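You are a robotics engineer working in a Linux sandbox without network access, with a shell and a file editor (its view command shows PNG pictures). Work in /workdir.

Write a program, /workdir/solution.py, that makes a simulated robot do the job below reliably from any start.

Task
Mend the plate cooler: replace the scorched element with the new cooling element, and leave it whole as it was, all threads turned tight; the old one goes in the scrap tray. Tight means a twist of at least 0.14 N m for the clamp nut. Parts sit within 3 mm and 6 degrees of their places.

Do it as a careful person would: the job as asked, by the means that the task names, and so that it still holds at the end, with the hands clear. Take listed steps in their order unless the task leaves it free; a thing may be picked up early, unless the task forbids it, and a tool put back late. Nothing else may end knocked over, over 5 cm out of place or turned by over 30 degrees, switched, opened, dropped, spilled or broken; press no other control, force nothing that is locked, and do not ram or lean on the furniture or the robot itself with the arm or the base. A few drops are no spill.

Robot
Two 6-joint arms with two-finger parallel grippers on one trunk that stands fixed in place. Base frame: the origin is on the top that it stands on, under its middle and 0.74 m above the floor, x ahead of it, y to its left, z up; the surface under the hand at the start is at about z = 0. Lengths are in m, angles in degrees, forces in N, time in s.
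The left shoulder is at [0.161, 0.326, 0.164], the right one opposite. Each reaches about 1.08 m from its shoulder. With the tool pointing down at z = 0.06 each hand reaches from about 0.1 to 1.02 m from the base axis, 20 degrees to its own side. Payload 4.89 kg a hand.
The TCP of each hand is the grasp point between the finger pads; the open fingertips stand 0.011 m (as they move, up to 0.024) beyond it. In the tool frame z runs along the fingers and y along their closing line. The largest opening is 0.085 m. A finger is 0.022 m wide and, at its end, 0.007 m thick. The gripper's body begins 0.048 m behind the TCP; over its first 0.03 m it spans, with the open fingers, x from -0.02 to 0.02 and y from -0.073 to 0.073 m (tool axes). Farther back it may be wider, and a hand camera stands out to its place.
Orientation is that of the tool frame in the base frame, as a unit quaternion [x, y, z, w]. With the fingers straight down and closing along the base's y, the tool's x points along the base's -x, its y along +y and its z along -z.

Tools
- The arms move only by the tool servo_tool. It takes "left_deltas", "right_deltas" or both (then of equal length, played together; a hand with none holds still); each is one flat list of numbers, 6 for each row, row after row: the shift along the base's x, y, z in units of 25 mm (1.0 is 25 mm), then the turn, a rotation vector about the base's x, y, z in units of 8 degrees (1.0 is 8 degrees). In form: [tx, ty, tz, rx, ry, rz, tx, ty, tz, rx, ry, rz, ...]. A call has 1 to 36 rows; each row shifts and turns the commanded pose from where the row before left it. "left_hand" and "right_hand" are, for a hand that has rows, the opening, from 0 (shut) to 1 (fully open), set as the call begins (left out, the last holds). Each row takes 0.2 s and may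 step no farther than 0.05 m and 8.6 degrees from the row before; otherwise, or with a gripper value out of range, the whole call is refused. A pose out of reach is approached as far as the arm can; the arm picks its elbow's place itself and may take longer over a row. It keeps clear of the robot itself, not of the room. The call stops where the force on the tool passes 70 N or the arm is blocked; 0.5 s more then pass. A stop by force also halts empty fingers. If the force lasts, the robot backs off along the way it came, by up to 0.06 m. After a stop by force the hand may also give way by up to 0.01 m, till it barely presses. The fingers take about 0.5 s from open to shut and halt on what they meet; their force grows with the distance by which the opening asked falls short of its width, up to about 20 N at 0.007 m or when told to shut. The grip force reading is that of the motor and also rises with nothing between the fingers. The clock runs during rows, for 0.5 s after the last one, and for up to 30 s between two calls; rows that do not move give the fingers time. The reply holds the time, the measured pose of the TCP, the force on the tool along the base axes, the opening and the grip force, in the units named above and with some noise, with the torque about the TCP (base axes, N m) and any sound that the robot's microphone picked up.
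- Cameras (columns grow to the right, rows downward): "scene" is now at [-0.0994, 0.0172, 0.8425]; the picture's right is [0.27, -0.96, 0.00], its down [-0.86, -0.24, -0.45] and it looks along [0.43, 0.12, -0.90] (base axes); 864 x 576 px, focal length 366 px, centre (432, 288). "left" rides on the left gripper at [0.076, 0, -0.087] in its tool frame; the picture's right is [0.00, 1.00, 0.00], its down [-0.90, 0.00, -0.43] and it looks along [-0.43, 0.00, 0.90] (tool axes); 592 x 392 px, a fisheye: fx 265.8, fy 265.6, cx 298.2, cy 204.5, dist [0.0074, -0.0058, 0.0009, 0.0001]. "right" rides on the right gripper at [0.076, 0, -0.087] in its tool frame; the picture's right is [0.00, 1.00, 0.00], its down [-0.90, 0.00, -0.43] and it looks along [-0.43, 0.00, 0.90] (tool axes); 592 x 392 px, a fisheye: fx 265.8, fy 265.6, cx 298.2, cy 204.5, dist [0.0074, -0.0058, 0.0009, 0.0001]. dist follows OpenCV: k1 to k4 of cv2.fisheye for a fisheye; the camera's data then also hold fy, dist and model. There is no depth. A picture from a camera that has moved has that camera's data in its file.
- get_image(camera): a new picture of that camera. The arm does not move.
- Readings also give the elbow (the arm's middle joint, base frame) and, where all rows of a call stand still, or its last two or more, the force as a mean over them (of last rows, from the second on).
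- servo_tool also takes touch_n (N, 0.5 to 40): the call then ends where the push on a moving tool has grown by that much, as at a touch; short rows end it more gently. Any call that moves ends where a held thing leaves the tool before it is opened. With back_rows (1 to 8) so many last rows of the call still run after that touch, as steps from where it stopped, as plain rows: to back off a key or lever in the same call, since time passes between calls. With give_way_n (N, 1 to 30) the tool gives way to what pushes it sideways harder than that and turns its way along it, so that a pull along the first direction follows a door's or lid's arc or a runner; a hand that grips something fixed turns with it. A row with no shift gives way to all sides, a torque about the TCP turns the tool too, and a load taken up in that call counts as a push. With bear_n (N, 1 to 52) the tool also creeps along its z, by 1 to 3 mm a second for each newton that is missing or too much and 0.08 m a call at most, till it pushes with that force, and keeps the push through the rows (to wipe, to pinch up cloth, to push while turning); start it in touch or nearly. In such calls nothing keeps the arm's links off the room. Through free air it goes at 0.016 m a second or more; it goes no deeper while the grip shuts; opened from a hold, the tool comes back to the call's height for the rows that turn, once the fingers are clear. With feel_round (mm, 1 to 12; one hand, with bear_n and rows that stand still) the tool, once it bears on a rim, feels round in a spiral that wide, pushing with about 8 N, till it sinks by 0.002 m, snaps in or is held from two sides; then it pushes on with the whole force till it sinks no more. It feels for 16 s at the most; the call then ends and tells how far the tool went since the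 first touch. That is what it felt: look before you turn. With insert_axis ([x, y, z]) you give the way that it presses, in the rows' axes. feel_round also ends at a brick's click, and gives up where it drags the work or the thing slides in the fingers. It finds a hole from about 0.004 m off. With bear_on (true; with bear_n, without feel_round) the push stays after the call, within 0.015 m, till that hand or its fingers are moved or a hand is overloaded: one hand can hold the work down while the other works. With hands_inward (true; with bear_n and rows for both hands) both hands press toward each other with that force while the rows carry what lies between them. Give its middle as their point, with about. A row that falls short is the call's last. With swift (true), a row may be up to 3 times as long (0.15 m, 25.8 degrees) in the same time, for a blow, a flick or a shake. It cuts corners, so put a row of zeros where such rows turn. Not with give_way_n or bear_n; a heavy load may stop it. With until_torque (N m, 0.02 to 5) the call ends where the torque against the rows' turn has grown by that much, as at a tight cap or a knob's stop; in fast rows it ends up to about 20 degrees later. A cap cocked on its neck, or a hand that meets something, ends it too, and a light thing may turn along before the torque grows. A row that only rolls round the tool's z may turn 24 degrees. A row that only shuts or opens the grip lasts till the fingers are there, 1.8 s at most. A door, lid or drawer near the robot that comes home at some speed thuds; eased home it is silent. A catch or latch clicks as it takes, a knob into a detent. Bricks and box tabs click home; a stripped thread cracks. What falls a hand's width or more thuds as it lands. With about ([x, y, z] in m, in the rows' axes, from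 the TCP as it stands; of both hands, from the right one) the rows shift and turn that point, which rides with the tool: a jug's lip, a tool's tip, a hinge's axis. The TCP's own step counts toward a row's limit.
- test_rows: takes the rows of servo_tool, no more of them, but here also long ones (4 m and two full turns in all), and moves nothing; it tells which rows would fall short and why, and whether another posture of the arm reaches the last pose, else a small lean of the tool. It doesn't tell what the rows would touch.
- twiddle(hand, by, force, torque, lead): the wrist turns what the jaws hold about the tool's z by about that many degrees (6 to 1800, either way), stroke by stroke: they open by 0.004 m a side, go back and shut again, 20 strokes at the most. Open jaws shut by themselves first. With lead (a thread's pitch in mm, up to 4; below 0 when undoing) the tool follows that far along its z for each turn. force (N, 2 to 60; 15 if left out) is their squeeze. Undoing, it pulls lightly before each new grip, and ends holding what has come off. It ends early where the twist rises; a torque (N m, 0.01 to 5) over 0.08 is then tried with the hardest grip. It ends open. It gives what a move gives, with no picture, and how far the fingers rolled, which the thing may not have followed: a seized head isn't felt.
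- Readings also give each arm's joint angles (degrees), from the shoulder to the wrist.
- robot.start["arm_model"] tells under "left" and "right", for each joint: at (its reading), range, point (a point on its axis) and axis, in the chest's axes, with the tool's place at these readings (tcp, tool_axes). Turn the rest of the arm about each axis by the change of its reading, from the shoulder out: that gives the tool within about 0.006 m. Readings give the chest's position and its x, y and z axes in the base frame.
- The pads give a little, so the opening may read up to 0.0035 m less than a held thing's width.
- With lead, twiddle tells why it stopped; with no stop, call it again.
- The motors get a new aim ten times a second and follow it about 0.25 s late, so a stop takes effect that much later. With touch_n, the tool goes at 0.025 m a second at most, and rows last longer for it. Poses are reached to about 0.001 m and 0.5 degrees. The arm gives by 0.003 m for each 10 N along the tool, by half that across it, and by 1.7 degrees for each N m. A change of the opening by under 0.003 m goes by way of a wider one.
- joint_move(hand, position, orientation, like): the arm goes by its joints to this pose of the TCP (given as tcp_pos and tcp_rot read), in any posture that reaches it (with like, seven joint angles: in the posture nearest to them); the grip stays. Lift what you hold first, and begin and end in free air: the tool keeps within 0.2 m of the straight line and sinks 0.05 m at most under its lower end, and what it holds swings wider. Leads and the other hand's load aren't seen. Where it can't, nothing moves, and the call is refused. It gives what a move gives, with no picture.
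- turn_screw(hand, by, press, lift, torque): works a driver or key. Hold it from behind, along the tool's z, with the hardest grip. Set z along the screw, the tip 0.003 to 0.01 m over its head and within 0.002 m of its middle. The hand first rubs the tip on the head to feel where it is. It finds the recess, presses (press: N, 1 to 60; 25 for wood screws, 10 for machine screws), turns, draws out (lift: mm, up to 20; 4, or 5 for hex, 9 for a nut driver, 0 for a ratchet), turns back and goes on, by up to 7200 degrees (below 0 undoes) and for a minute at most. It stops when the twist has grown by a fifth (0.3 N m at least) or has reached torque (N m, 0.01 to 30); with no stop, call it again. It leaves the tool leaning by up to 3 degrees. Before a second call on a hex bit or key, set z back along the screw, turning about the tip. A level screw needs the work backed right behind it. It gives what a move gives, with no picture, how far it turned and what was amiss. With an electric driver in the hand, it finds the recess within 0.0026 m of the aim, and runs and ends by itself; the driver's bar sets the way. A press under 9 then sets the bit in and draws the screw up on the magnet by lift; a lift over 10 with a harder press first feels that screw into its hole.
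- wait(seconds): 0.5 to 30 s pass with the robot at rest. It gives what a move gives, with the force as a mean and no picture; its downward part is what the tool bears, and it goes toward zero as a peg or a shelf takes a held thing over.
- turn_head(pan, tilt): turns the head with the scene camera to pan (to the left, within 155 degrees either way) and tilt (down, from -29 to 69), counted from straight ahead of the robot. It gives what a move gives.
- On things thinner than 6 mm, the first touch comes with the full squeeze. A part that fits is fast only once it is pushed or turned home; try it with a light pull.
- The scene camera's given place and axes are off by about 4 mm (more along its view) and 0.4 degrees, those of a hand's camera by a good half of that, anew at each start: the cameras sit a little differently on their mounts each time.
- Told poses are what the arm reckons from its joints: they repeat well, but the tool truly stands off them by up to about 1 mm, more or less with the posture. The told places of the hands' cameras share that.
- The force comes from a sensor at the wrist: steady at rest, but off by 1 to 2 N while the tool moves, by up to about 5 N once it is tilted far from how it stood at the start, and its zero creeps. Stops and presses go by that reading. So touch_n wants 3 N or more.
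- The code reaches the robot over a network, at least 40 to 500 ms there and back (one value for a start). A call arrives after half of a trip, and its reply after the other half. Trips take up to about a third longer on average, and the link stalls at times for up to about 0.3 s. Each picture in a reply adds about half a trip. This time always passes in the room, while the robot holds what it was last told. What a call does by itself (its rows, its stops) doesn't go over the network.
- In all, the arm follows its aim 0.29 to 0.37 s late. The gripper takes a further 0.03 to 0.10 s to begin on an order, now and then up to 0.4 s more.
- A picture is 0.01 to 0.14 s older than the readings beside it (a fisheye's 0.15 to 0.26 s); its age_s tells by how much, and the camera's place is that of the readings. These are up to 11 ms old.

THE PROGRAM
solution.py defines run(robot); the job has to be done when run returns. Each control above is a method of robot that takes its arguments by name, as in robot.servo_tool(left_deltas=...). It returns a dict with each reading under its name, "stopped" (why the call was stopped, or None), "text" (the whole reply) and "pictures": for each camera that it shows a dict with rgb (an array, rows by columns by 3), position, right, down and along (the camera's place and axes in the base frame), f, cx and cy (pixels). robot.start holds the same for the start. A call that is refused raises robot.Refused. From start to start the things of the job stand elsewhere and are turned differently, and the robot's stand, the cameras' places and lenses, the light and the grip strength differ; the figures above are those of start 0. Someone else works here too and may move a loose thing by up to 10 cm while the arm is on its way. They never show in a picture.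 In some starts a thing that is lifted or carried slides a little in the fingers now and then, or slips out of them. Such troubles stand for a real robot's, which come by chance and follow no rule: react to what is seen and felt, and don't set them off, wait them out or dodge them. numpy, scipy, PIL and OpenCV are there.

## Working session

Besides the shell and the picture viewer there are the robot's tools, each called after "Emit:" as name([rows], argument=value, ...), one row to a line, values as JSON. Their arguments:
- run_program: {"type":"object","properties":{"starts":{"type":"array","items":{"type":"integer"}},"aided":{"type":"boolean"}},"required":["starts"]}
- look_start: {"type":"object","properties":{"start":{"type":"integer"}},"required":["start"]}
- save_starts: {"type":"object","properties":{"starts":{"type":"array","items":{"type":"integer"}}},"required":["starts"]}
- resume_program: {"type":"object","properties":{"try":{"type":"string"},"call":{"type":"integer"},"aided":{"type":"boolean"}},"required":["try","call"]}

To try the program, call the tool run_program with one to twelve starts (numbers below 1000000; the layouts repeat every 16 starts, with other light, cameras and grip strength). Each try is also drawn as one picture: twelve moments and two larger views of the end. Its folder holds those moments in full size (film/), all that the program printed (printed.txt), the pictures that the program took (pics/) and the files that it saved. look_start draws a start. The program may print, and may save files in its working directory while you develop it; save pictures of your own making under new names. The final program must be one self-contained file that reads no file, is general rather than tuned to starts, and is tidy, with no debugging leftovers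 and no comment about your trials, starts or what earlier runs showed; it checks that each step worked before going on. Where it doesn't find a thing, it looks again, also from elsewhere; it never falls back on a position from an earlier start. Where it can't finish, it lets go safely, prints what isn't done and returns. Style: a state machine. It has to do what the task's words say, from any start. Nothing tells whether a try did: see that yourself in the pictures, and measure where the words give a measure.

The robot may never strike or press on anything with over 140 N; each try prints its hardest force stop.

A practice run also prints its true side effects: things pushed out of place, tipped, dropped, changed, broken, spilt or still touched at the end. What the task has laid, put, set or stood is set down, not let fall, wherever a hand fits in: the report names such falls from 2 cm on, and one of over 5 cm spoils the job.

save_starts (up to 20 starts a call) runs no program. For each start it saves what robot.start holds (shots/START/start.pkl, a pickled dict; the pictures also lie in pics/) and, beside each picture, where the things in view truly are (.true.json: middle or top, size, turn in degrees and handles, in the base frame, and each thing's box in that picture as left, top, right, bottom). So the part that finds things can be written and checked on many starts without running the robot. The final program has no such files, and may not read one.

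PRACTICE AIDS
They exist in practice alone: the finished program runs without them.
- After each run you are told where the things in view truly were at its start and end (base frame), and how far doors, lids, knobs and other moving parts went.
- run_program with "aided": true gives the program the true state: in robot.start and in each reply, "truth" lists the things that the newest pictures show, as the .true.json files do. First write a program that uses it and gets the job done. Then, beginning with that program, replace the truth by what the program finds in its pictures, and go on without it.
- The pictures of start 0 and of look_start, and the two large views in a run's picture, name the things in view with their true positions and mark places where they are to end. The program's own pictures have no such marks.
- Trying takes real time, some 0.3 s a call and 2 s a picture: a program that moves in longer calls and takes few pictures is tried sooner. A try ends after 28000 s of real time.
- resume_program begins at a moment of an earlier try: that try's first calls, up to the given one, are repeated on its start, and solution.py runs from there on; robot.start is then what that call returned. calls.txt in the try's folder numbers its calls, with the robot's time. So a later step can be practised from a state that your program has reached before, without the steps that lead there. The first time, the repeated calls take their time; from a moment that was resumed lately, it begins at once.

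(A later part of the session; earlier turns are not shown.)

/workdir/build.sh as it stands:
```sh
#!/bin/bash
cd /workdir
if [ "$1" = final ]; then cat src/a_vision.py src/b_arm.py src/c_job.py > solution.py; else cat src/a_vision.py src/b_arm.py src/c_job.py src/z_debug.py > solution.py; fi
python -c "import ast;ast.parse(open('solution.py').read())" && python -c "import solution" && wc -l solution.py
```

View /workdir/v/m.png

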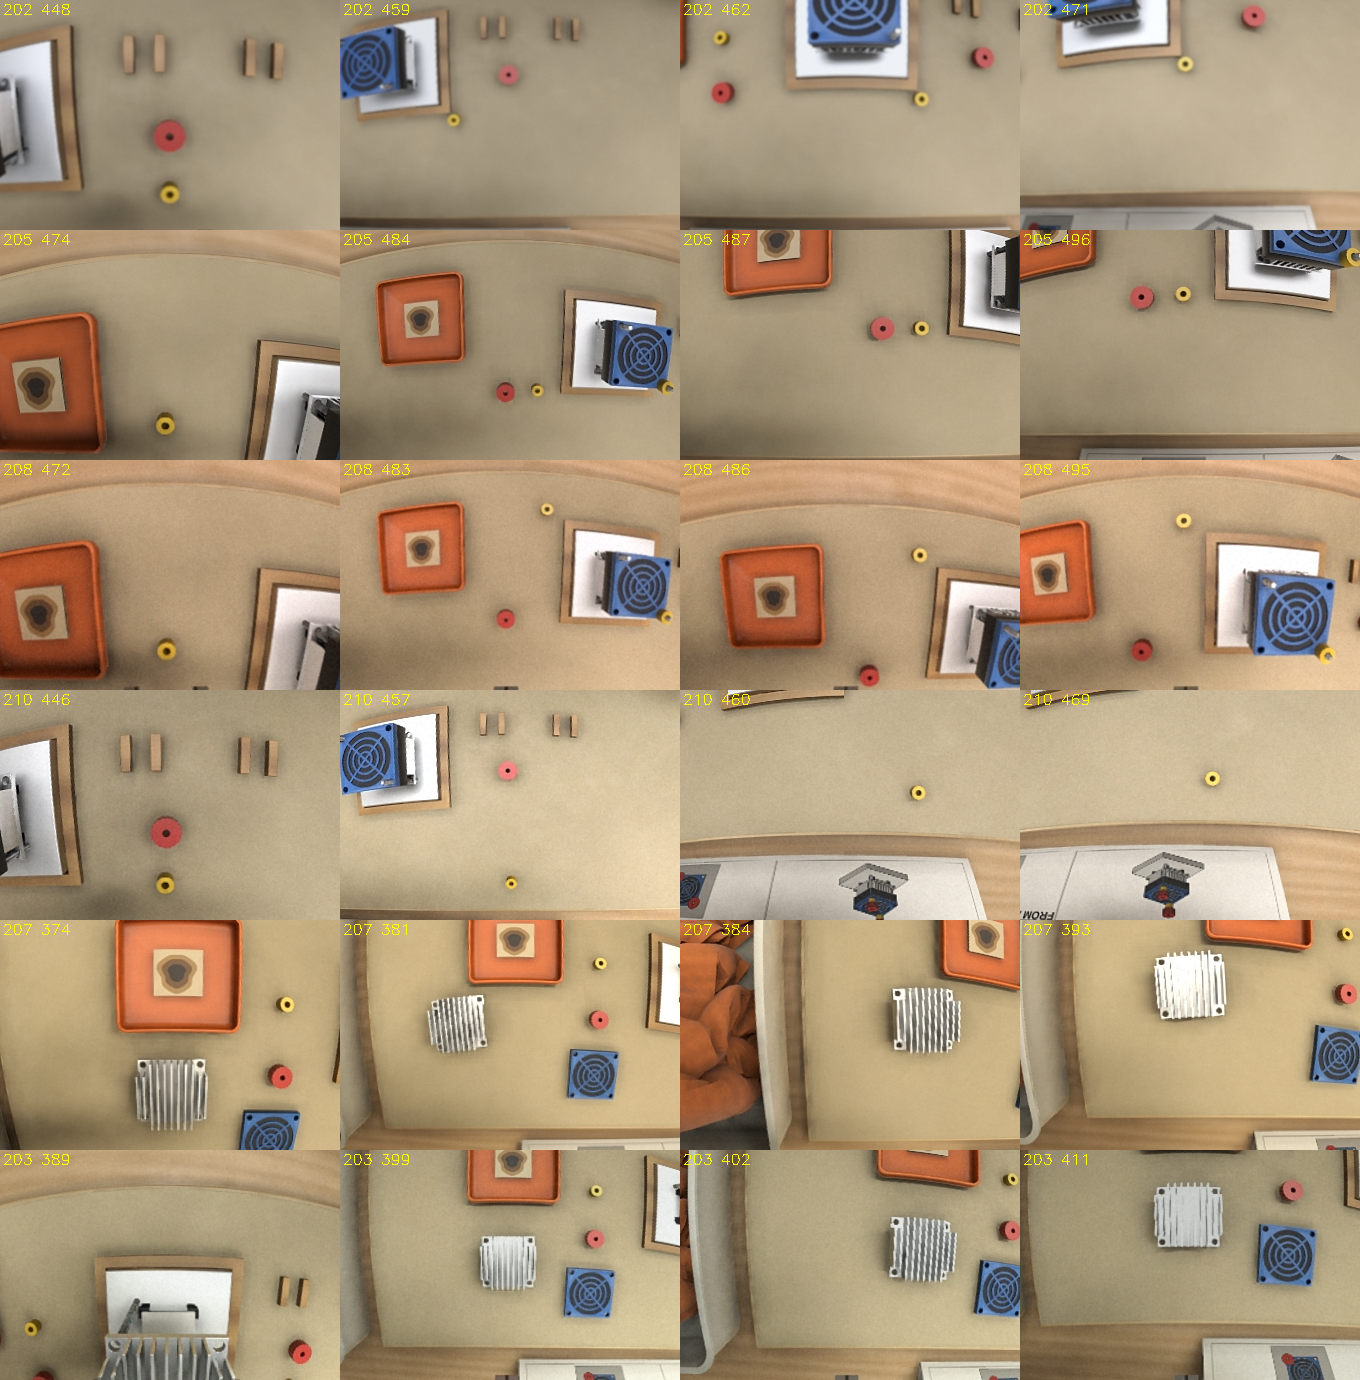

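Emit:
run_program(starts=[212,213,214,215,216,217,218,219,220,221,222,223], aided=false)

```text
start 212: the program ran to its end; ended at 1046 s after 572 calls; force stops 0; side effects: none; picture: runs/022_start212/film.png
truly, at the start (base frame, m): cooling element middle [0.265, 0.36, 0.022], turned -90.0 degrees; heat sink middle [0.3, 0.17, 0.053], turned -90.0 degrees; square fan middle [0.3, 0.17, 0.075], turned -90.0 degrees; filter guard middle [0.3, 0.17, 0.09], turned -90.0 degrees; stud collar middle [0.325, 0.195, 0.1], turned -90.0 degrees; stud collar middle [0.275, 0.145, 0.1], turned -90.0 degrees; clamp nut middle [0.325, 0.195, 0.113], turned -90.0 degrees; clamp nut middle [0.275, 0.145, 0.113], turned -90.0 degrees; scrap tray top [0.27, -0.05, 0.015], turned 90.0 degrees; grey work sock middle [0.39, 0.701, 0.003], its own corners (two of the hem, then the upper outer ends) [[0.575, 0.649, 0.006], [0.391, 0.79, 0.001], [0.189, 0.693, 0.002], [0.227, 0.622, 0.005]], the middle of its top edge [0.413, 0.689, 0.002], 100% lying open; cold plate middle [0.3, 0.17, 0.062], turned -90.0 degrees; cooler leaflet middle [0.613, 0.158, 0.133], turned -90.0 degrees; beige project board middle [0.34, 0.17, 0.01], turned -90.0 degrees; scrap tray middle [0.27, -0.05, 0.02], turned -90.0 degrees; grey work sock middle [0.39, 0.826, 0.003], its own corners (two of the hem, then the upper outer ends) [[0.575, 0.774, 0.006], [0.391, 0.915, 0.001], [0.189, 0.818, 0.002], [0.227, 0.747, 0.005]], the middle of its top edge [0.413, 0.814, 0.002], 100% lying open
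truly, at the end (base frame, m): cooling element middle [0.3, 0.171, 0.039], turned -89.0 degrees; heat sink middle [0.3, 0.17, 0.054], turned -90.0 degrees; square fan middle [0.3, 0.171, 0.075], turned -90.0 degrees; filter guard middle [0.3, 0.171, 0.09], turned -90.0 degrees; stud collar middle [0.324, 0.196, 0.1], turned -67.0 degrees; stud collar middle [0.275, 0.145, 0.1], turned -27.0 degrees; clamp nut middle [0.325, 0.196, 0.113], turned -43.0 degrees; clamp nut middle [0.276, 0.145, 0.113], turned 16.0 degrees; scorched element middle [0.271, -0.049, 0.017], turned -90.0 degrees; scrap tray top [0.27, -0.05, 0.015], turned 90.0 degrees; scrap tray middle [0.27, -0.05, 0.02], turned -90.0 degrees; cold plate middle [0.3, 0.17, 0.062], turned -89.0 degrees; beige project board middle [0.34, 0.17, 0.01], turned -90.0 degrees; cooler leaflet middle [0.613, 0.158, 0.133], turned -90.0 degrees; orange t-shirt middle [0.363, -0.357, 0.048], its own corners (two of the hem, then the upper outer ends) [[0.354, -0.263, 0.007], [0.382, -0.367, 0.006], [0.233, -0.277, 0.016], [0.422, -0.287, 0.005]], the middle of its top edge [0.33, -0.467, 0.009], 12% lying open
clamp nut: aside
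clamp nut: aside
collar: aside
collar: aside
guard: aside
fan: aside
heat sink: aside
scorched element: tray
new element: fitted
heat sink: fitted
fan: fitted
guard: fitted
collar: fitted
collar: fitted
clamp nut: fitted
clamp nut: fitted
The cooler is mended.

start 213: the program ran to its end; ended at 1236 s after 701 calls; force stops 0; side effects: none; picture: runs/022_start213/film.png
truly, at the start (base frame, m): cooling element middle [0.215, 0.31, 0.022], turned -90.0 degrees; heat sink middle [0.25, 0.12, 0.053], turned -90.0 degrees; square fan middle [0.25, 0.12, 0.075], turned -90.0 degrees; filter guard middle [0.25, 0.12, 0.09], turned -90.0 degrees; stud collar middle [0.275, 0.145, 0.1], turned -90.0 degrees; stud collar middle [0.225, 0.095, 0.1], turned -90.0 degrees; clamp nut middle [0.275, 0.145, 0.113], turned -90.0 degrees; clamp nut middle [0.225, 0.095, 0.113], turned -90.0 degrees; scrap tray top [0.22, -0.1, 0.015], turned 90.0 degrees; orange t-shirt middle [0.333, -0.411, 0.046], its own corners (two of the hem, then the upper outer ends) [[0.326, -0.315, 0.008], [0.352, -0.421, 0.006], [0.202, -0.329, 0.016], [0.395, -0.341, 0.005]], the middle of its top edge [0.296, -0.521, 0.008], 12% lying open; grey work sock middle [0.341, 0.651, 0.003], its own corners (two of the hem, then the upper outer ends) [[0.525, 0.599, 0.006], [0.341, 0.74, 0.001], [0.139, 0.643, 0.002], [0.177, 0.572, 0.005]], the middle of its top edge [0.363, 0.639, 0.002], 100% lying open; washing basket middle [0.308, -0.527, 0.043], turned 178.0 degrees; grey work sock middle [0.341, 0.776, 0.003], its own corners (two of the hem, then the upper outer ends) [[0.525, 0.724, 0.006], [0.341, 0.865, 0.001], [0.139, 0.768, 0.002], [0.177, 0.697, 0.005]], the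 middle of its top edge [0.363, 0.764, 0.002], 100% lying open; scrap tray middle [0.22, -0.1, 0.02], turned -90.0 degrees
truly, at the end (base frame, m): cooling element middle [0.25, 0.121, 0.039], turned -90.0 degrees; heat sink middle [0.25, 0.121, 0.054], turned -90.0 degrees; square fan middle [0.25, 0.121, 0.075], turned -90.0 degrees; filter guard middle [0.25, 0.12, 0.09], turned -90.0 degrees; stud collar middle [0.274, 0.146, 0.1], turned -64.0 degrees; stud collar middle [0.225, 0.095, 0.1], turned 22.0 degrees; clamp nut middle [0.275, 0.146, 0.113], turned -38.0 degrees; clamp nut middle [0.225, 0.095, 0.113], turned -28.0 degrees; scorched element middle [0.221, -0.099, 0.017], turned -90.0 degrees; scrap tray top [0.22, -0.1, 0.015], turned 90.0 degrees; scrap tray middle [0.22, -0.1, 0.02], turned -90.0 degrees; cold plate middle [0.25, 0.12, 0.062], turned -90.0 degrees; beige project board middle [0.29, 0.12, 0.01], turned -90.0 degrees; orange t-shirt middle [0.333, -0.411, 0.046], its own corners (two of the hem, then the upper outer ends) [[0.326, -0.315, 0.008], [0.352, -0.421, 0.006], [0.202, -0.329, 0.016], [0.395, -0.341, 0.005]], the middle of its top edge [0.296, -0.521, 0.008], 12% lying open; cooler leaflet middle [0.565, 0.12, 0.133], turned -90.0 degrees; green wiping cloth middle [0.017, 0.776, 0.02], its own corners [[-0.006, 0.851, 0.01], [-0.076, 0.706, 0.005], [0.106, 0.707, 0.014], [0.085, 0.851, 0.042]], 30% lying open
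clamp nut: aside
clamp nut: aside
collar: aside
collar: aside
guard: aside
fan: aside
heat sink: aside
scorched element: tray
new element: fitted
Trying again: the heat sink does not lie where it did.
heat sink: fitted
fan: fitted
guard: fitted
collar: fitted
collar: fitted
Trying again: the clamp nut has slid in the fingers.
clamp nut: fitted
Trying again: the clamp nut has slid in the fingers.
Trying again: the clamp nut has slid in the fingers.
clamp nut: fitted
The cooler is mended.

start 214: the program ran to its end; ended at 1262 s after 632 calls; force stops 0; side effects: none; picture: runs/022_start214/film.png
truly, at the start (base frame, m): cooling element middle [0.265, 0.36, 0.022], turned -90.0 degrees; heat sink middle [0.3, 0.17, 0.053], turned -90.0 degrees; square fan middle [0.3, 0.17, 0.075], turned -90.0 degrees; filter guard middle [0.3, 0.17, 0.09], turned -90.0 degrees; stud collar middle [0.325, 0.195, 0.1], turned -90.0 degrees; stud collar middle [0.275, 0.145, 0.1], turned -90.0 degrees; clamp nut middle [0.325, 0.195, 0.113], turned -90.0 degrees; clamp nut middle [0.275, 0.145, 0.113], turned -90.0 degrees; scrap tray top [0.27, -0.05, 0.015], turned 90.0 degrees; grey work sock middle [0.391, 0.701, 0.003], its own corners (two of the hem, then the upper outer ends) [[0.575, 0.649, 0.006], [0.391, 0.79, 0.001], [0.189, 0.693, 0.002], [0.227, 0.622, 0.005]], the middle of its top edge [0.413, 0.689, 0.002], 100% lying open; scrap tray middle [0.27, -0.05, 0.02], turned -90.0 degrees; cold plate middle [0.3, 0.17, 0.062], turned -90.0 degrees; cooler leaflet middle [0.615, 0.17, 0.133], turned -90.0 degrees; beige project board middle [0.34, 0.17, 0.01], turned -90.0 degrees; grey work sock middle [0.391, 0.826, 0.003], its own corners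 (two of the hem, then the upper outer ends) [[0.575, 0.774, 0.006], [0.391, 0.915, 0.001], [0.189, 0.818, 0.002], [0.227, 0.747, 0.005]], the middle of its top edge [0.413, 0.814, 0.002], 100% lying open
truly, at the end (base frame, m): cooling element middle [0.3, 0.17, 0.039], turned -90.0 degrees; heat sink middle [0.299, 0.17, 0.054], turned -90.0 degrees; square fan middle [0.299, 0.17, 0.075], turned -90.0 degrees; filter guard middle [0.299, 0.17, 0.09], turned -90.0 degrees; stud collar middle [0.324, 0.195, 0.1], turned -46.0 degrees; stud collar middle [0.274, 0.145, 0.1], turned -41.0 degrees; clamp nut middle [0.325, 0.195, 0.113], turned -119.0 degrees; clamp nut middle [0.275, 0.145, 0.113], turned 10.0 degrees; scorched element middle [0.27, -0.049, 0.017], turned -89.0 degrees; scrap tray top [0.27, -0.05, 0.015], turned 90.0 degrees; scrap tray middle [0.27, -0.05, 0.02], turned -90.0 degrees; cold plate middle [0.3, 0.17, 0.062], turned -90.0 degrees; beige project board middle [0.34, 0.17, 0.01], turned -90.0 degrees; orange t-shirt middle [0.363, -0.357, 0.048], its own corners (two of the hem, then the upper outer ends) [[0.354, -0.263, 0.007], [0.382, -0.368, 0.006], [0.233, -0.277, 0.016], [0.422, -0.288, 0.005]], the middle of its top edge [0.33, -0.468, 0.009], 12% lying open; cooler leaflet middle [0.615, 0.17, 0.133], turned -90.0 degrees
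clamp nut: aside
clamp nut: aside
collar: aside
collar: aside
guard: aside
fan: aside
Trying again: the heat sink has slipped out of the fingers.
heat sink: aside
scorched element: tray
new element: fitted
Trying again: the heat sink has slid in the fingers.
heat sink: fitted
fan: fitted
guard: fitted
collar: fitted
collar: fitted
clamp nut: fitted
clamp nut: fitted
The cooler is mended.

start 215: the program ran to its end; ended at 1027 s after 562 calls; force stops 0; side effects: none; picture: runs/022_start215/film.png
truly, at the start (base frame, m): cooling element middle [0.215, 0.31, 0.022], turned -90.0 degrees; heat sink middle [0.25, 0.12, 0.053], turned -90.0 degrees; square fan middle [0.25, 0.12, 0.075], turned -90.0 degrees; filter guard middle [0.25, 0.12, 0.09], turned -90.0 degrees; stud collar middle [0.275, 0.145, 0.1], turned -90.0 degrees; stud collar middle [0.225, 0.095, 0.1], turned -90.0 degrees; clamp nut middle [0.275, 0.145, 0.113], turned -90.0 degrees; clamp nut middle [0.225, 0.095, 0.113], turned -90.0 degrees; scrap tray top [0.22, -0.1, 0.015], turned 90.0 degrees; orange t-shirt middle [0.333, -0.411, 0.046], its own corners (two of the hem, then the upper outer ends) [[0.326, -0.315, 0.008], [0.352, -0.421, 0.006], [0.202, -0.329, 0.016], [0.395, -0.341, 0.005]], the middle of its top edge [0.296, -0.521, 0.008], 12% lying open; grey work sock middle [0.341, 0.651, 0.003], its own corners (two of the hem, then the upper outer ends) [[0.525, 0.599, 0.006], [0.341, 0.74, 0.001], [0.139, 0.643, 0.002], [0.177, 0.572, 0.005]], the middle of its top edge [0.363, 0.639, 0.002], 100% lying open; washing basket middle [0.308, -0.527, 0.043], turned 178.0 degrees; scrap tray middle [0.22, -0.1, 0.02], turned -90.0 degrees; grey work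 sock middle [0.341, 0.776, 0.003], its own corners (two of the hem, then the upper outer ends) [[0.525, 0.724, 0.006], [0.341, 0.865, 0.001], [0.139, 0.768, 0.002], [0.177, 0.697, 0.005]], the middle of its top edge [0.363, 0.764, 0.002], 100% lying open; cooler leaflet middle [0.565, 0.12, 0.133], turned -90.0 degrees
truly, at the end (base frame, m): cooling element middle [0.25, 0.119, 0.039], turned -90.0 degrees; heat sink middle [0.25, 0.119, 0.053], turned -90.0 degrees; square fan middle [0.251, 0.12, 0.075], turned -90.0 degrees; filter guard middle [0.251, 0.12, 0.09], turned -90.0 degrees; stud collar middle [0.275, 0.145, 0.099], turned -57.0 degrees; stud collar middle [0.225, 0.094, 0.1], turned 38.0 degrees; clamp nut middle [0.275, 0.145, 0.112], turned 42.0 degrees; clamp nut middle [0.225, 0.094, 0.113], turned -27.0 degrees; scorched element middle [0.22, -0.101, 0.017], turned -90.0 degrees; scrap tray top [0.22, -0.1, 0.015], turned 90.0 degrees; scrap tray middle [0.22, -0.1, 0.02], turned -90.0 degrees; cold plate middle [0.25, 0.119, 0.062], turned -90.0 degrees; beige project board middle [0.29, 0.12, 0.01], turned -90.0 degrees; orange t-shirt middle [0.333, -0.411, 0.046], its own corners (two of the hem, then the upper outer ends) [[0.326, -0.315, 0.008], [0.352, -0.421, 0.006], [0.202, -0.329, 0.016], [0.395, -0.341, 0.005]], the middle of its top edge [0.296, -0.521, 0.008], 12% lying open; cooler leaflet middle [0.565, 0.12, 0.133], turned -90.0 degrees; green wiping cloth middle [0.017, 0.776, 0.02], its own corners [[-0.006, 0.851, 0.01], [-0.076, 0.706, 0.005], [0.106, 0.707, 0.014], [0.085, 0.851, 0.042]], 30% lying open
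clamp nut: aside
clamp nut: aside
collar: aside
collar: aside
guard: aside
fan: aside
heat sink: aside
scorched element: tray
new element: fitted
heat sink: fitted
fan: fitted
guard: fitted
collar: fitted
collar: fitted
clamp nut: fitted
clamp nut: fitted
The cooler is mended.

start 216: the program ran to its end; ended at 962 s after 560 calls; force stops 0; side effects: none; picture: runs/022_start216/film.png
truly, at the start (base frame, m): cooling element middle [0.265, 0.36, 0.022], turned -90.0 degrees; heat sink middle [0.3, 0.17, 0.053], turned -90.0 degrees; square fan middle [0.3, 0.17, 0.075], turned -90.0 degrees; filter guard middle [0.3, 0.17, 0.09], turned -90.0 degrees; stud collar middle [0.325, 0.195, 0.1], turned -90.0 degrees; stud collar middle [0.275, 0.145, 0.1], turned -90.0 degrees; clamp nut middle [0.325, 0.195, 0.113], turned -90.0 degrees; clamp nut middle [0.275, 0.145, 0.113], turned -90.0 degrees; scrap tray top [0.27, -0.05, 0.015], turned 90.0 degrees; scrap tray middle [0.27, -0.05, 0.02], turned -90.0 degrees; cold plate middle [0.3, 0.17, 0.062], turned -90.0 degrees; beige project board middle [0.34, 0.17, 0.01], turned -90.0 degrees; cooler leaflet middle [0.615, 0.17, 0.133], turned -90.0 degrees; grey work sock middle [0.391, 0.701, 0.003], its own corners (two of the hem, then the upper outer ends) [[0.575, 0.649, 0.006], [0.391, 0.79, 0.001], [0.189, 0.693, 0.002], [0.227, 0.622, 0.005]], the middle of its top edge [0.413, 0.689, 0.002], 100% lying open
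truly, at the end (base frame, m): cooling element middle [0.3, 0.17, 0.039], turned -91.0 degrees; heat sink middle [0.3, 0.17, 0.054], turned -91.0 degrees; square fan middle [0.3, 0.171, 0.075], turned -91.0 degrees; filter guard middle [0.299, 0.17, 0.09], turned -91.0 degrees; stud collar middle [0.325, 0.195, 0.1], turned -67.0 degrees; stud collar middle [0.274, 0.146, 0.1], turned -37.0 degrees; clamp nut middle [0.325, 0.195, 0.113], turned -120.0 degrees; clamp nut middle [0.275, 0.145, 0.113], turned -32.0 degrees; scorched element middle [0.27, -0.049, 0.017], turned -90.0 degrees; scrap tray top [0.27, -0.05, 0.015], turned 90.0 degrees; scrap tray middle [0.27, -0.05, 0.02], turned -90.0 degrees; cold plate middle [0.3, 0.17, 0.062], turned -91.0 degrees; beige project board middle [0.34, 0.17, 0.01], turned -90.0 degrees; orange t-shirt middle [0.363, -0.357, 0.048], its own corners (two of the hem, then the upper outer ends) [[0.354, -0.263, 0.007], [0.382, -0.368, 0.006], [0.233, -0.277, 0.016], [0.422, -0.288, 0.005]], the middle of its top edge [0.33, -0.468, 0.009], 12% lying open; cooler leaflet middle [0.615, 0.17, 0.133], turned -90.0 degrees
clamp nut: aside
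clamp nut: aside
collar: aside
collar: aside
guard: aside
fan: aside
heat sink: aside
scorched element: tray
new element: fitted
heat sink: fitted
fan: fitted
guard: fitted
collar: fitted
collar: fitted
clamp nut: fitted
clamp nut: fitted
The cooler is mended.

start 217: the program ran to its end; ended at 1013 s after 556 calls; force stops 0; side effects: none; picture: runs/022_start217/film.png
truly, at the start (base frame, m): cooling element middle [0.265, 0.36, 0.022], turned -90.0 degrees; heat sink middle [0.3, 0.17, 0.053], turned -90.0 degrees; square fan middle [0.3, 0.17, 0.075], turned -90.0 degrees; filter guard middle [0.3, 0.17, 0.09], turned -90.0 degrees; stud collar middle [0.325, 0.195, 0.1], turned -90.0 degrees; stud collar middle [0.275, 0.145, 0.1], turned -90.0 degrees; clamp nut middle [0.325, 0.195, 0.113], turned -90.0 degrees; clamp nut middle [0.275, 0.145, 0.113], turned -90.0 degrees; scrap tray top [0.27, -0.05, 0.015], turned 90.0 degrees; cold plate middle [0.3, 0.17, 0.062], turned -90.0 degrees; scrap tray middle [0.27, -0.05, 0.02], turned -90.0 degrees; beige project board middle [0.34, 0.17, 0.01], turned -90.0 degrees; cooler leaflet middle [0.615, 0.17, 0.133], turned -90.0 degrees; grey work sock middle [0.391, 0.701, 0.003], its own corners (two of the hem, then the upper outer ends) [[0.575, 0.649, 0.006], [0.391, 0.79, 0.001], [0.189, 0.693, 0.002], [0.227, 0.622, 0.005]], the middle of its top edge [0.413, 0.689, 0.002], 100% lying open
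truly, at the end (base frame, m): cooling element middle [0.3, 0.17, 0.039], turned -89.0 degrees; heat sink middle [0.299, 0.17, 0.054], turned -90.0 degrees; square fan middle [0.3, 0.17, 0.075], turned -90.0 degrees; filter guard middle [0.3, 0.17, 0.09], turned -90.0 degrees; stud collar middle [0.324, 0.195, 0.1], turned -56.0 degrees; stud collar middle [0.274, 0.144, 0.1], turned -65.0 degrees; clamp nut middle [0.325, 0.195, 0.113], turned -55.0 degrees; clamp nut middle [0.275, 0.145, 0.113], turned 15.0 degrees; scorched element middle [0.27, -0.05, 0.017], turned -90.0 degrees; scrap tray top [0.27, -0.05, 0.015], turned 90.0 degrees; scrap tray middle [0.27, -0.05, 0.02], turned -90.0 degrees; cold plate middle [0.3, 0.17, 0.062], turned -90.0 degrees; beige project board middle [0.34, 0.17, 0.01], turned -90.0 degrees; orange t-shirt middle [0.363, -0.357, 0.048], its own corners (two of the hem, then the upper outer ends) [[0.354, -0.263, 0.007], [0.382, -0.368, 0.006], [0.233, -0.277, 0.016], [0.422, -0.288, 0.005]], the middle of its top edge [0.33, -0.468, 0.009], 12% lying open; cooler leaflet middle [0.615, 0.17, 0.133], turned -90.0 degrees
clamp nut: aside
clamp nut: aside
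collar: aside
collar: aside
guard: aside
fan: aside
heat sink: aside
scorched element: tray
new element: fitted
heat sink: fitted
fan: fitted
guard: fitted
collar: fitted
collar: fitted
clamp nut: fitted
clamp nut: fitted
The cooler is mended.

start 218: the program ran to its end; ended at 1064 s after 643 calls; force stops 0; side effects: none; picture: runs/022_start218/film.png
truly, at the start (base frame, m): cooling element middle [0.265, 0.36, 0.022], turned -90.0 degrees; heat sink middle [0.3, 0.17, 0.053], turned -90.0 degrees; square fan middle [0.3, 0.17, 0.075], turned -90.0 degrees; filter guard middle [0.3, 0.17, 0.09], turned -90.0 degrees; stud collar middle [0.325, 0.195, 0.1], turned -90.0 degrees; stud collar middle [0.275, 0.145, 0.1], turned -90.0 degrees; clamp nut middle [0.325, 0.195, 0.113], turned -90.0 degrees; clamp nut middle [0.275, 0.145, 0.113], turned -90.0 degrees; scrap tray top [0.27, -0.05, 0.015], turned 90.0 degrees; grey work sock middle [0.391, 0.701, 0.003], its own corners (two of the hem, then the upper outer ends) [[0.575, 0.649, 0.006], [0.391, 0.79, 0.001], [0.189, 0.693, 0.002], [0.227, 0.622, 0.005]], the middle of its top edge [0.413, 0.689, 0.002], 100% lying open; cooler leaflet middle [0.615, 0.17, 0.133], turned -90.0 degrees; grey work sock middle [0.391, 0.826, 0.003], its own corners (two of the hem, then the upper outer ends) [[0.575, 0.774, 0.006], [0.391, 0.915, 0.001], [0.189, 0.818, 0.002], [0.227, 0.747, 0.005]], the middle of its top edge [0.413, 0.814, 0.002], 100% lying open; scrap tray middle [0.27, -0.05, 0.02], turned -90.0 degrees; beige project board middle [0.34, 0.17, 0.01], turned -90.0 degrees; cold plate middle [0.3, 0.17, 0.062], turned -90.0 degrees; yellow duster middle [0.066, 0.671,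 0.02], its own corners [[0.154, 0.72, 0.009], [-0.013, 0.765, 0.006], [-0.025, 0.604, 0.005], [0.156, 0.61, 0.005]], 32% lying open
truly, at the end (base frame, m): cooling element middle [0.301, 0.17, 0.039], turned 179.0 degrees; heat sink middle [0.301, 0.17, 0.054], turned -91.0 degrees; square fan middle [0.3, 0.169, 0.075], turned -91.0 degrees; filter guard middle [0.3, 0.17, 0.09], turned -91.0 degrees; stud collar middle [0.326, 0.194, 0.1], turned -54.0 degrees; stud collar middle [0.274, 0.145, 0.1], turned -63.0 degrees; clamp nut middle [0.326, 0.195, 0.113], turned -113.0 degrees; clamp nut middle [0.275, 0.145, 0.113], turned -30.0 degrees; scorched element middle [0.271, -0.05, 0.017], turned -90.0 degrees; scrap tray top [0.27, -0.05, 0.015], turned 90.0 degrees; scrap tray middle [0.27, -0.05, 0.02], turned -90.0 degrees; cold plate middle [0.301, 0.17, 0.062], turned -91.0 degrees; beige project board middle [0.341, 0.17, 0.01], turned -90.0 degrees; orange t-shirt middle [0.363, -0.357, 0.048], its own corners (two of the hem, then the upper outer ends) [[0.354, -0.263, 0.007], [0.382, -0.368, 0.006], [0.233, -0.277, 0.016], [0.422, -0.288, 0.005]], the middle of its top edge [0.33, -0.468, 0.009], 12% lying open; cooler leaflet middle [0.615, 0.17, 0.133], turned -90.0 degrees
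clamp nut: aside
clamp nut: aside
collar: aside
collar: aside
guard: aside
fan: aside
heat sink: aside
scorched element: tray
Trying again: the fingers did not meet the new element.
Trying again: the new element has slipped out of the fingers.
new element: fitted
heat sink: fitted
fan: fitted
guard: fitted
collar: fitted
collar: fitted
clamp nut: fitted
clamp nut: fitted
The cooler is mended.

start 219: the program ran to its end; ended at 1638 s after 779 calls; force stops 0; side effects: none; picture: runs/022_start219/film.png
truly, at the start (base frame, m): cooling element middle [0.265, 0.36, 0.022], turned -90.0 degrees; heat sink middle [0.3, 0.17, 0.053], turned -90.0 degrees; square fan middle [0.3, 0.17, 0.075], turned -90.0 degrees; filter guard middle [0.3, 0.17, 0.09], turned -90.0 degrees; stud collar middle [0.325, 0.195, 0.1], turned -90.0 degrees; stud collar middle [0.275, 0.145, 0.1], turned -90.0 degrees; clamp nut middle [0.325, 0.195, 0.113], turned -90.0 degrees; clamp nut middle [0.275, 0.145, 0.113], turned -90.0 degrees; scrap tray top [0.27, -0.05, 0.015], turned 90.0 degrees; scrap tray middle [0.27, -0.05, 0.02], turned -90.0 degrees; cooler leaflet middle [0.615, 0.17, 0.133], turned -90.0 degrees; cold plate middle [0.3, 0.17, 0.062], turned -90.0 degrees; beige project board middle [0.34, 0.17, 0.01], turned -90.0 degrees; grey work sock middle [0.39, 0.701, 0.003], its own corners (two of the hem, then the upper outer ends) [[0.575, 0.649, 0.006], [0.391, 0.79, 0.001], [0.189, 0.693, 0.002], [0.227, 0.622, 0.005]], the middle of its top edge [0.413, 0.689, 0.002], 100% lying open
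truly, at the end (base frame, m): cooling element middle [0.3, 0.17, 0.039], turned -91.0 degrees; heat sink middle [0.3, 0.17, 0.053], turned -91.0 degrees; square fan middle [0.301, 0.17, 0.075], turned -91.0 degrees; filter guard middle [0.3, 0.17, 0.09], turned -91.0 degrees; stud collar middle [0.325, 0.195, 0.099], turned -62.0 degrees; stud collar middle [0.275, 0.145, 0.1], turned -110.0 degrees; clamp nut middle [0.325, 0.194, 0.112], turned 3.0 degrees; clamp nut middle [0.275, 0.145, 0.113], turned -88.0 degrees; scorched element middle [0.271, -0.051, 0.017], turned -90.0 degrees; scrap tray top [0.27, -0.05, 0.015], turned 90.0 degrees; scrap tray middle [0.27, -0.05, 0.02], turned -90.0 degrees; cold plate middle [0.3, 0.17, 0.062], turned -91.0 degrees; beige project board middle [0.34, 0.17, 0.01], turned -90.0 degrees; orange t-shirt middle [0.363, -0.357, 0.048], its own corners (two of the hem, then the upper outer ends) [[0.354, -0.263, 0.007], [0.382, -0.367, 0.006], [0.233, -0.277, 0.016], [0.422, -0.287, 0.005]], the middle of its top edge [0.33, -0.467, 0.009], 12% lying open; cooler leaflet middle [0.615, 0.17, 0.133], turned -90.0 degrees
clamp nut: aside
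clamp nut: aside
collar: aside
collar: aside
guard: aside
fan: aside
heat sink: aside
scorched element: tray
new element: fitted
heat sink: fitted
fan: fitted
Trying again: the guard has slipped out of the fingers.
guard: fitted
collar: fitted
Trying again: the collar has slid in the fingers.
collar: fitted
clamp nut: fitted
clamp nut: fitted
The cooler is mended.

start 220: the program ran to its end; ended at 1332 s after 664 calls; force stops 0; side effects: none; picture: runs/022_start220/film.png
truly, at the start (base frame, m): cooling element middle [0.265, 0.36, 0.022], turned -90.0 degrees; heat sink middle [0.3, 0.17, 0.053], turned -90.0 degrees; square fan middle [0.3, 0.17, 0.075], turned -90.0 degrees; filter guard middle [0.3, 0.17, 0.09], turned -90.0 degrees; stud collar middle [0.325, 0.195, 0.1], turned -90.0 degrees; stud collar middle [0.275, 0.145, 0.1], turned -90.0 degrees; clamp nut middle [0.325, 0.195, 0.113], turned -90.0 degrees; clamp nut middle [0.275, 0.145, 0.113], turned -90.0 degrees; scrap tray top [0.27, -0.05, 0.015], turned 90.0 degrees; scrap tray middle [0.27, -0.05, 0.02], turned -90.0 degrees; grey work sock middle [0.391, 0.701, 0.003], its own corners (two of the hem, then the upper outer ends) [[0.575, 0.649, 0.006], [0.391, 0.79, 0.001], [0.189, 0.693, 0.002], [0.227, 0.622, 0.005]], the middle of its top edge [0.413, 0.689, 0.002], 100% lying open; cold plate middle [0.3, 0.17, 0.062], turned -90.0 degrees; cooler leaflet middle [0.615, 0.17, 0.133], turned -90.0 degrees; beige project board middle [0.34, 0.17, 0.01], turned -90.0 degrees
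truly, at the end (base frame, m): cooling element middle [0.3, 0.171, 0.039], turned -91.0 degrees; heat sink middle [0.3, 0.171, 0.054], turned -91.0 degrees; square fan middle [0.3, 0.171, 0.075], turned -91.0 degrees; filter guard middle [0.3, 0.171, 0.09], turned -91.0 degrees; stud collar middle [0.325, 0.195, 0.1], turned -63.0 degrees; stud collar middle [0.274, 0.146, 0.1], turned -38.0 degrees; clamp nut middle [0.325, 0.196, 0.113], turned -93.0 degrees; clamp nut middle [0.275, 0.146, 0.113], turned 104.0 degrees; scorched element middle [0.27, -0.048, 0.017], turned -90.0 degrees; scrap tray top [0.27, -0.05, 0.015], turned 90.0 degrees; scrap tray middle [0.27, -0.05, 0.02], turned -90.0 degrees; cold plate middle [0.3, 0.171, 0.062], turned -91.0 degrees; beige project board middle [0.34, 0.171, 0.01], turned -90.0 degrees; orange t-shirt middle [0.363, -0.357, 0.048], its own corners (two of the hem, then the upper outer ends) [[0.354, -0.263, 0.007], [0.382, -0.368, 0.006], [0.233, -0.277, 0.016], [0.422, -0.288, 0.005]], the middle of its top edge [0.33, -0.468, 0.009], 12% lying open; cooler leaflet middle [0.615, 0.17, 0.133], turned -90.0 degrees
clamp nut: aside
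clamp nut: aside
collar: aside
collar: aside
guard: aside
fan: aside
heat sink: aside
scorched element: tray
new element: fitted
heat sink: fitted
fan: fitted
guard: fitted
collar: fitted
collar: fitted
clamp nut: fitted
Trying again: the fingers did not meet the clamp nut.
Trying again: the nut does not get tight.
clamp nut: fitted
The cooler is mended.

start 221: the program ran to its end; ended at 967 s after 559 calls; force stops 0; side effects: none; picture: runs/022_start221/film.png
truly, at the start (base frame, m): cooling element middle [0.265, 0.36, 0.022], turned -90.0 degrees; heat sink middle [0.3, 0.17, 0.053], turned -90.0 degrees; square fan middle [0.3, 0.17, 0.075], turned -90.0 degrees; filter guard middle [0.3, 0.17, 0.09], turned -90.0 degrees; stud collar middle [0.325, 0.195, 0.1], turned -90.0 degrees; stud collar middle [0.275, 0.145, 0.1], turned -90.0 degrees; clamp nut middle [0.325, 0.195, 0.113], turned -90.0 degrees; clamp nut middle [0.275, 0.145, 0.113], turned -90.0 degrees; scrap tray top [0.27, -0.05, 0.015], turned 90.0 degrees; cooler leaflet middle [0.615, 0.17, 0.133], turned -90.0 degrees; grey work sock middle [0.391, 0.701, 0.003], its own corners (two of the hem, then the upper outer ends) [[0.575, 0.649, 0.006], [0.391, 0.79, 0.001], [0.189, 0.693, 0.002], [0.227, 0.622, 0.005]], the middle of its top edge [0.413, 0.689, 0.002], 100% lying open; beige project board middle [0.34, 0.17, 0.01], turned -90.0 degrees; scrap tray middle [0.27, -0.05, 0.02], turned -90.0 degrees; cold plate middle [0.3, 0.17, 0.062], turned -90.0 degrees; grey work sock middle [0.391, 0.826, 0.003], its own corners (two of the hem, then the upper outer ends) [[0.575, 0.774, 0.006], [0.391, 0.915, 0.001], [0.189, 0.818, 0.002], [0.227, 0.747,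 0.005]], the middle of its top edge [0.413, 0.814, 0.002], 100% lying open
truly, at the end (base frame, m): cooling element middle [0.301, 0.17, 0.039], turned -90.0 degrees; heat sink middle [0.3, 0.17, 0.054], turned -91.0 degrees; square fan middle [0.301, 0.17, 0.075], turned -89.0 degrees; filter guard middle [0.3, 0.17, 0.09], turned -90.0 degrees; stud collar middle [0.325, 0.195, 0.1], turned -52.0 degrees; stud collar middle [0.275, 0.144, 0.1], turned -18.0 degrees; clamp nut middle [0.325, 0.195, 0.113], turned -47.0 degrees; clamp nut middle [0.276, 0.145, 0.113], turned 14.0 degrees; scorched element middle [0.271, -0.049, 0.017], turned -90.0 degrees; scrap tray top [0.27, -0.05, 0.015], turned 90.0 degrees; scrap tray middle [0.27, -0.05, 0.02], turned -90.0 degrees; cold plate middle [0.301, 0.17, 0.062], turned -90.0 degrees; beige project board middle [0.341, 0.17, 0.01], turned -90.0 degrees; orange t-shirt middle [0.363, -0.357, 0.048], its own corners (two of the hem, then the upper outer ends) [[0.354, -0.263, 0.007], [0.382, -0.368, 0.006], [0.233, -0.277, 0.016], [0.422, -0.288, 0.005]], the middle of its top edge [0.33, -0.468, 0.009], 12% lying open; cooler leaflet middle [0.615, 0.17, 0.133], turned -90.0 degrees
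clamp nut: aside
clamp nut: aside
collar: aside
collar: aside
guard: aside
fan: aside
heat sink: aside
scorched element: tray
new element: fitted
heat sink: fitted
fan: fitted
guard: fitted
collar: fitted
collar: fitted
clamp nut: fitted
clamp nut: fitted
The cooler is mended.

start 222: the program ran to its end; ended at 1160 s after 546 calls; force stops 0; side effects: none; picture: runs/022_start222/film.png
truly, at the start (base frame, m): cooling element middle [0.265, 0.36, 0.022], turned -90.0 degrees; heat sink middle [0.3, 0.17, 0.053], turned -90.0 degrees; square fan middle [0.3, 0.17, 0.075], turned -90.0 degrees; filter guard middle [0.3, 0.17, 0.09], turned -90.0 degrees; stud collar middle [0.325, 0.195, 0.1], turned -90.0 degrees; stud collar middle [0.275, 0.145, 0.1], turned -90.0 degrees; clamp nut middle [0.325, 0.195, 0.113], turned -90.0 degrees; clamp nut middle [0.275, 0.145, 0.113], turned -90.0 degrees; scrap tray top [0.27, -0.05, 0.015], turned 90.0 degrees; cold plate middle [0.3, 0.17, 0.062], turned -90.0 degrees; scrap tray middle [0.27, -0.05, 0.02], turned -90.0 degrees; beige project board middle [0.34, 0.17, 0.01], turned -90.0 degrees; cooler leaflet middle [0.615, 0.17, 0.133], turned -90.0 degrees; grey work sock middle [0.391, 0.701, 0.003], its own corners (two of the hem, then the upper outer ends) [[0.575, 0.649, 0.006], [0.391, 0.79, 0.001], [0.189, 0.693, 0.002], [0.227, 0.622, 0.005]], the middle of its top edge [0.413, 0.689, 0.002], 100% lying open; grey work sock middle [0.391, 0.826, 0.003], its own corners (two of the hem, then the upper outer ends) [[0.575, 0.774, 0.006], [0.391, 0.915, 0.001], [0.189, 0.818, 0.002], [0.227, 0.747, 0.005]], the middle of its top edge [0.413, 0.814, 0.002], 100% lying open
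truly, at the end (base frame, m): cooling element middle [0.3, 0.17, 0.039], turned -89.0 degrees; heat sink middle [0.301, 0.171, 0.053], turned -90.0 degrees; square fan middle [0.3, 0.17, 0.075], turned -89.0 degrees; filter guard middle [0.3, 0.171, 0.09], turned -90.0 degrees; stud collar middle [0.325, 0.196, 0.099], turned -42.0 degrees; stud collar middle [0.275, 0.145, 0.1], turned -54.0 degrees; clamp nut middle [0.325, 0.195, 0.112], turned -3.0 degrees; clamp nut middle [0.275, 0.145, 0.113], turned -29.0 degrees; scorched element middle [0.27, -0.05, 0.017], turned -90.0 degrees; scrap tray top [0.27, -0.05, 0.015], turned 90.0 degrees; scrap tray middle [0.27, -0.05, 0.02], turned -90.0 degrees; cold plate middle [0.3, 0.17, 0.062], turned -90.0 degrees; beige project board middle [0.34, 0.17, 0.01], turned -90.0 degrees; orange t-shirt middle [0.363, -0.357, 0.048], its own corners (two of the hem, then the upper outer ends) [[0.354, -0.263, 0.007], [0.382, -0.368, 0.006], [0.233, -0.277, 0.016], [0.422, -0.288, 0.005]], the middle of its top edge [0.33, -0.468, 0.009], 12% lying open; cooler leaflet middle [0.615, 0.17, 0.133], turned -90.0 degrees
clamp nut: aside
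clamp nut: aside
collar: aside
collar: aside
guard: aside
fan: aside
heat sink: aside
scorched element: tray
new element: fitted
heat sink: fitted
fan: fitted
guard: fitted
collar: fitted
collar: fitted
clamp nut: fitted
clamp nut: fitted
The cooler is mended.

start 223: the program ran to its end; ended at 1038 s after 598 calls; force stops 0; side effects: none; picture: runs/022_start223/film.png
truly, at the start (base frame, m): cooling element middle [0.265, 0.36, 0.022], turned -90.0 degrees; heat sink middle [0.3, 0.17, 0.053], turned -90.0 degrees; square fan middle [0.3, 0.17, 0.075], turned -90.0 degrees; filter guard middle [0.3, 0.17, 0.09], turned -90.0 degrees; stud collar middle [0.325, 0.195, 0.1], turned -90.0 degrees; stud collar middle [0.275, 0.145, 0.1], turned -90.0 degrees; clamp nut middle [0.325, 0.195, 0.113], turned -90.0 degrees; clamp nut middle [0.275, 0.145, 0.113], turned -90.0 degrees; scrap tray top [0.27, -0.05, 0.015], turned 90.0 degrees; cold plate middle [0.3, 0.17, 0.062], turned -90.0 degrees; beige project board middle [0.34, 0.17, 0.01], turned -90.0 degrees; cooler leaflet middle [0.615, 0.17, 0.133], turned -90.0 degrees; scrap tray middle [0.27, -0.05, 0.02], turned -90.0 degrees; grey work sock middle [0.391, 0.701, 0.003], its own corners (two of the hem, then the upper outer ends) [[0.575, 0.649, 0.006], [0.391, 0.79, 0.001], [0.189, 0.693, 0.002], [0.227, 0.622, 0.005]], the middle of its top edge [0.413, 0.689, 0.002], 100% lying open
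truly, at the end (base frame, m): cooling element middle [0.301, 0.17, 0.039], turned -90.0 degrees; heat sink middle [0.301, 0.17, 0.054], turned -90.0 degrees; square fan middle [0.301, 0.169, 0.075], turned -90.0 degrees; filter guard middle [0.3, 0.17, 0.09], turned -90.0 degrees; stud collar middle [0.325, 0.195, 0.1], turned -54.0 degrees; stud collar middle [0.275, 0.145, 0.1], turned -24.0 degrees; clamp nut middle [0.325, 0.195, 0.113], turned -51.0 degrees; clamp nut middle [0.276, 0.145, 0.113], turned 15.0 degrees; scorched element middle [0.271, -0.049, 0.017], turned -90.0 degrees; scrap tray top [0.27, -0.05, 0.015], turned 90.0 degrees; scrap tray middle [0.27, -0.05, 0.02], turned -90.0 degrees; cold plate middle [0.3, 0.17, 0.062], turned -90.0 degrees; beige project board middle [0.34, 0.17, 0.01], turned -90.0 degrees; orange t-shirt middle [0.363, -0.357, 0.048], its own corners (two of the hem, then the upper outer ends) [[0.354, -0.263, 0.007], [0.382, -0.368, 0.006], [0.233, -0.277, 0.016], [0.422, -0.288, 0.005]], the middle of its top edge [0.33, -0.468, 0.009], 12% lying open; cooler leaflet middle [0.615, 0.17, 0.133], turned -90.0 degrees
clamp nut: aside
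clamp nut: aside
collar: aside
collar: aside
guard: aside
fan: aside
heat sink: aside
scorched element: tray
new element: fitted
heat sink: fitted
Trying again: the fan has slid in the fingers.
fan: fitted
guard: fitted
collar: fitted
collar: fitted
clamp nut: fitted
clamp nut: fitted
The cooler is mended.
```

```bash
cd /workdir && ./build.sh
```

```text
1684 solution.py
```

Emit:
run_program(starts=[218,220], aided=true)

```text
start 218: the program ran to its end; ended at 911 s after 560 calls; force stops 0; side effects: none; picture: runs/023_start218/film.png
truly, at the start (base frame, m): cooling element middle [0.265, 0.36, 0.022], turned -90.0 degrees; heat sink middle [0.3, 0.17, 0.053], turned -90.0 degrees; square fan middle [0.3, 0.17, 0.075], turned -90.0 degrees; filter guard middle [0.3, 0.17, 0.09], turned -90.0 degrees; stud collar middle [0.325, 0.195, 0.1], turned -90.0 degrees; stud collar middle [0.275, 0.145, 0.1], turned -90.0 degrees; clamp nut middle [0.325, 0.195, 0.113], turned -90.0 degrees; clamp nut middle [0.275, 0.145, 0.113], turned -90.0 degrees; scrap tray top [0.27, -0.05, 0.015], turned 90.0 degrees; grey work sock middle [0.391, 0.701, 0.003], its own corners (two of the hem, then the upper outer ends) [[0.575, 0.649, 0.006], [0.391, 0.79, 0.001], [0.189, 0.693, 0.002], [0.227, 0.622, 0.005]], the middle of its top edge [0.413, 0.689, 0.002], 100% lying open; cooler leaflet middle [0.615, 0.17, 0.133], turned -90.0 degrees; grey work sock middle [0.391, 0.826, 0.003], its own corners (two of the hem, then the upper outer ends) [[0.575, 0.774, 0.006], [0.391, 0.915, 0.001], [0.189, 0.818, 0.002], [0.227, 0.747, 0.005]], the middle of its top edge [0.413, 0.814, 0.002], 100% lying open; scrap tray middle [0.27, -0.05, 0.02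], turned -90.0 degrees; beige project board middle [0.34, 0.17, 0.01], turned -90.0 degrees; cold plate middle [0.3, 0.17, 0.062], turned -90.0 degrees; yellow duster middle [0.066, 0.671, 0.02], its own corners [[0.154, 0.72, 0.009], [-0.013, 0.765, 0.006], [-0.025, 0.604, 0.005], [0.156, 0.61, 0.005]], 32% lying open
truly, at the end (base frame, m): cooling element middle [0.301, 0.17, 0.039], turned -91.0 degrees; heat sink middle [0.3, 0.17, 0.054], turned -91.0 degrees; square fan middle [0.3, 0.17, 0.075], turned -91.0 degrees; filter guard middle [0.3, 0.17, 0.09], turned -91.0 degrees; stud collar middle [0.325, 0.195, 0.1], turned -68.0 degrees; stud collar middle [0.275, 0.145, 0.1], turned -81.0 degrees; clamp nut middle [0.326, 0.195, 0.113], turned -97.0 degrees; clamp nut middle [0.276, 0.145, 0.113], turned -35.0 degrees; scorched element middle [0.271, -0.05, 0.017], turned -90.0 degrees; scrap tray top [0.27, -0.05, 0.015], turned 90.0 degrees; scrap tray middle [0.27, -0.05, 0.02], turned -90.0 degrees; cold plate middle [0.301, 0.17, 0.062], turned -90.0 degrees; beige project board middle [0.341, 0.17, 0.01], turned -90.0 degrees; orange t-shirt middle [0.363, -0.357, 0.048], its own corners (two of the hem, then the upper outer ends) [[0.354, -0.263, 0.007], [0.382, -0.368, 0.006], [0.233, -0.277, 0.016], [0.422, -0.288, 0.005]], the middle of its top edge [0.33, -0.468, 0.009], 12% lying open; cooler leaflet middle [0.615, 0.17, 0.133], turned -90.0 degrees
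[559] The cooler is mended.
end t=911 calls=560 real=864

start 220: the program ran to its end; ended at 1113 s after 569 calls; force stops 0; side effects: none; picture: runs/023_start220/film.png
truly, at the start (base frame, m): cooling element middle [0.265, 0.36, 0.022], turned -90.0 degrees; heat sink middle [0.3, 0.17, 0.053], turned -90.0 degrees; square fan middle [0.3, 0.17, 0.075], turned -90.0 degrees; filter guard middle [0.3, 0.17, 0.09], turned -90.0 degrees; stud collar middle [0.325, 0.195, 0.1], turned -90.0 degrees; stud collar middle [0.275, 0.145, 0.1], turned -90.0 degrees; clamp nut middle [0.325, 0.195, 0.113], turned -90.0 degrees; clamp nut middle [0.275, 0.145, 0.113], turned -90.0 degrees; scrap tray top [0.27, -0.05, 0.015], turned 90.0 degrees; scrap tray middle [0.27, -0.05, 0.02], turned -90.0 degrees; grey work sock middle [0.391, 0.701, 0.003], its own corners (two of the hem, then the upper outer ends) [[0.575, 0.649, 0.006], [0.391, 0.79, 0.001], [0.189, 0.693, 0.002], [0.227, 0.622, 0.005]], the middle of its top edge [0.413, 0.689, 0.002], 100% lying open; cold plate middle [0.3, 0.17, 0.062], turned -90.0 degrees; cooler leaflet middle [0.615, 0.17, 0.133], turned -90.0 degrees; beige project board middle [0.34, 0.17, 0.01], turned -90.0 degrees
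truly, at the end (base frame, m): cooling element middle [0.3, 0.171, 0.039], turned -91.0 degrees; heat sink middle [0.3, 0.171, 0.054], turned -91.0 degrees; square fan middle [0.3, 0.17, 0.075], turned -91.0 degrees; filter guard middle [0.299, 0.17, 0.09], turned -91.0 degrees; stud collar middle [0.325, 0.195, 0.1], turned -42.0 degrees; stud collar middle [0.274, 0.145, 0.1], turned -45.0 degrees; clamp nut middle [0.325, 0.195, 0.113], turned -116.0 degrees; clamp nut middle [0.275, 0.146, 0.113], turned -31.0 degrees; scorched element middle [0.271, -0.049, 0.017], turned -90.0 degrees; scrap tray top [0.27, -0.05, 0.015], turned 90.0 degrees; scrap tray middle [0.27, -0.05, 0.02], turned -90.0 degrees; cold plate middle [0.3, 0.171, 0.062], turned -90.0 degrees; beige project board middle [0.34, 0.171, 0.01], turned -90.0 degrees; orange t-shirt middle [0.363, -0.357, 0.048], its own corners (two of the hem, then the upper outer ends) [[0.354, -0.263, 0.007], [0.382, -0.368, 0.006], [0.233, -0.277, 0.016], [0.422, -0.288, 0.005]], the middle of its top edge [0.33, -0.468, 0.009], 12% lying open; cooler leaflet middle [0.615, 0.17, 0.133], turned -90.0 degrees
[568] The cooler is mended.
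end t=1113 calls=569 real=1029
```

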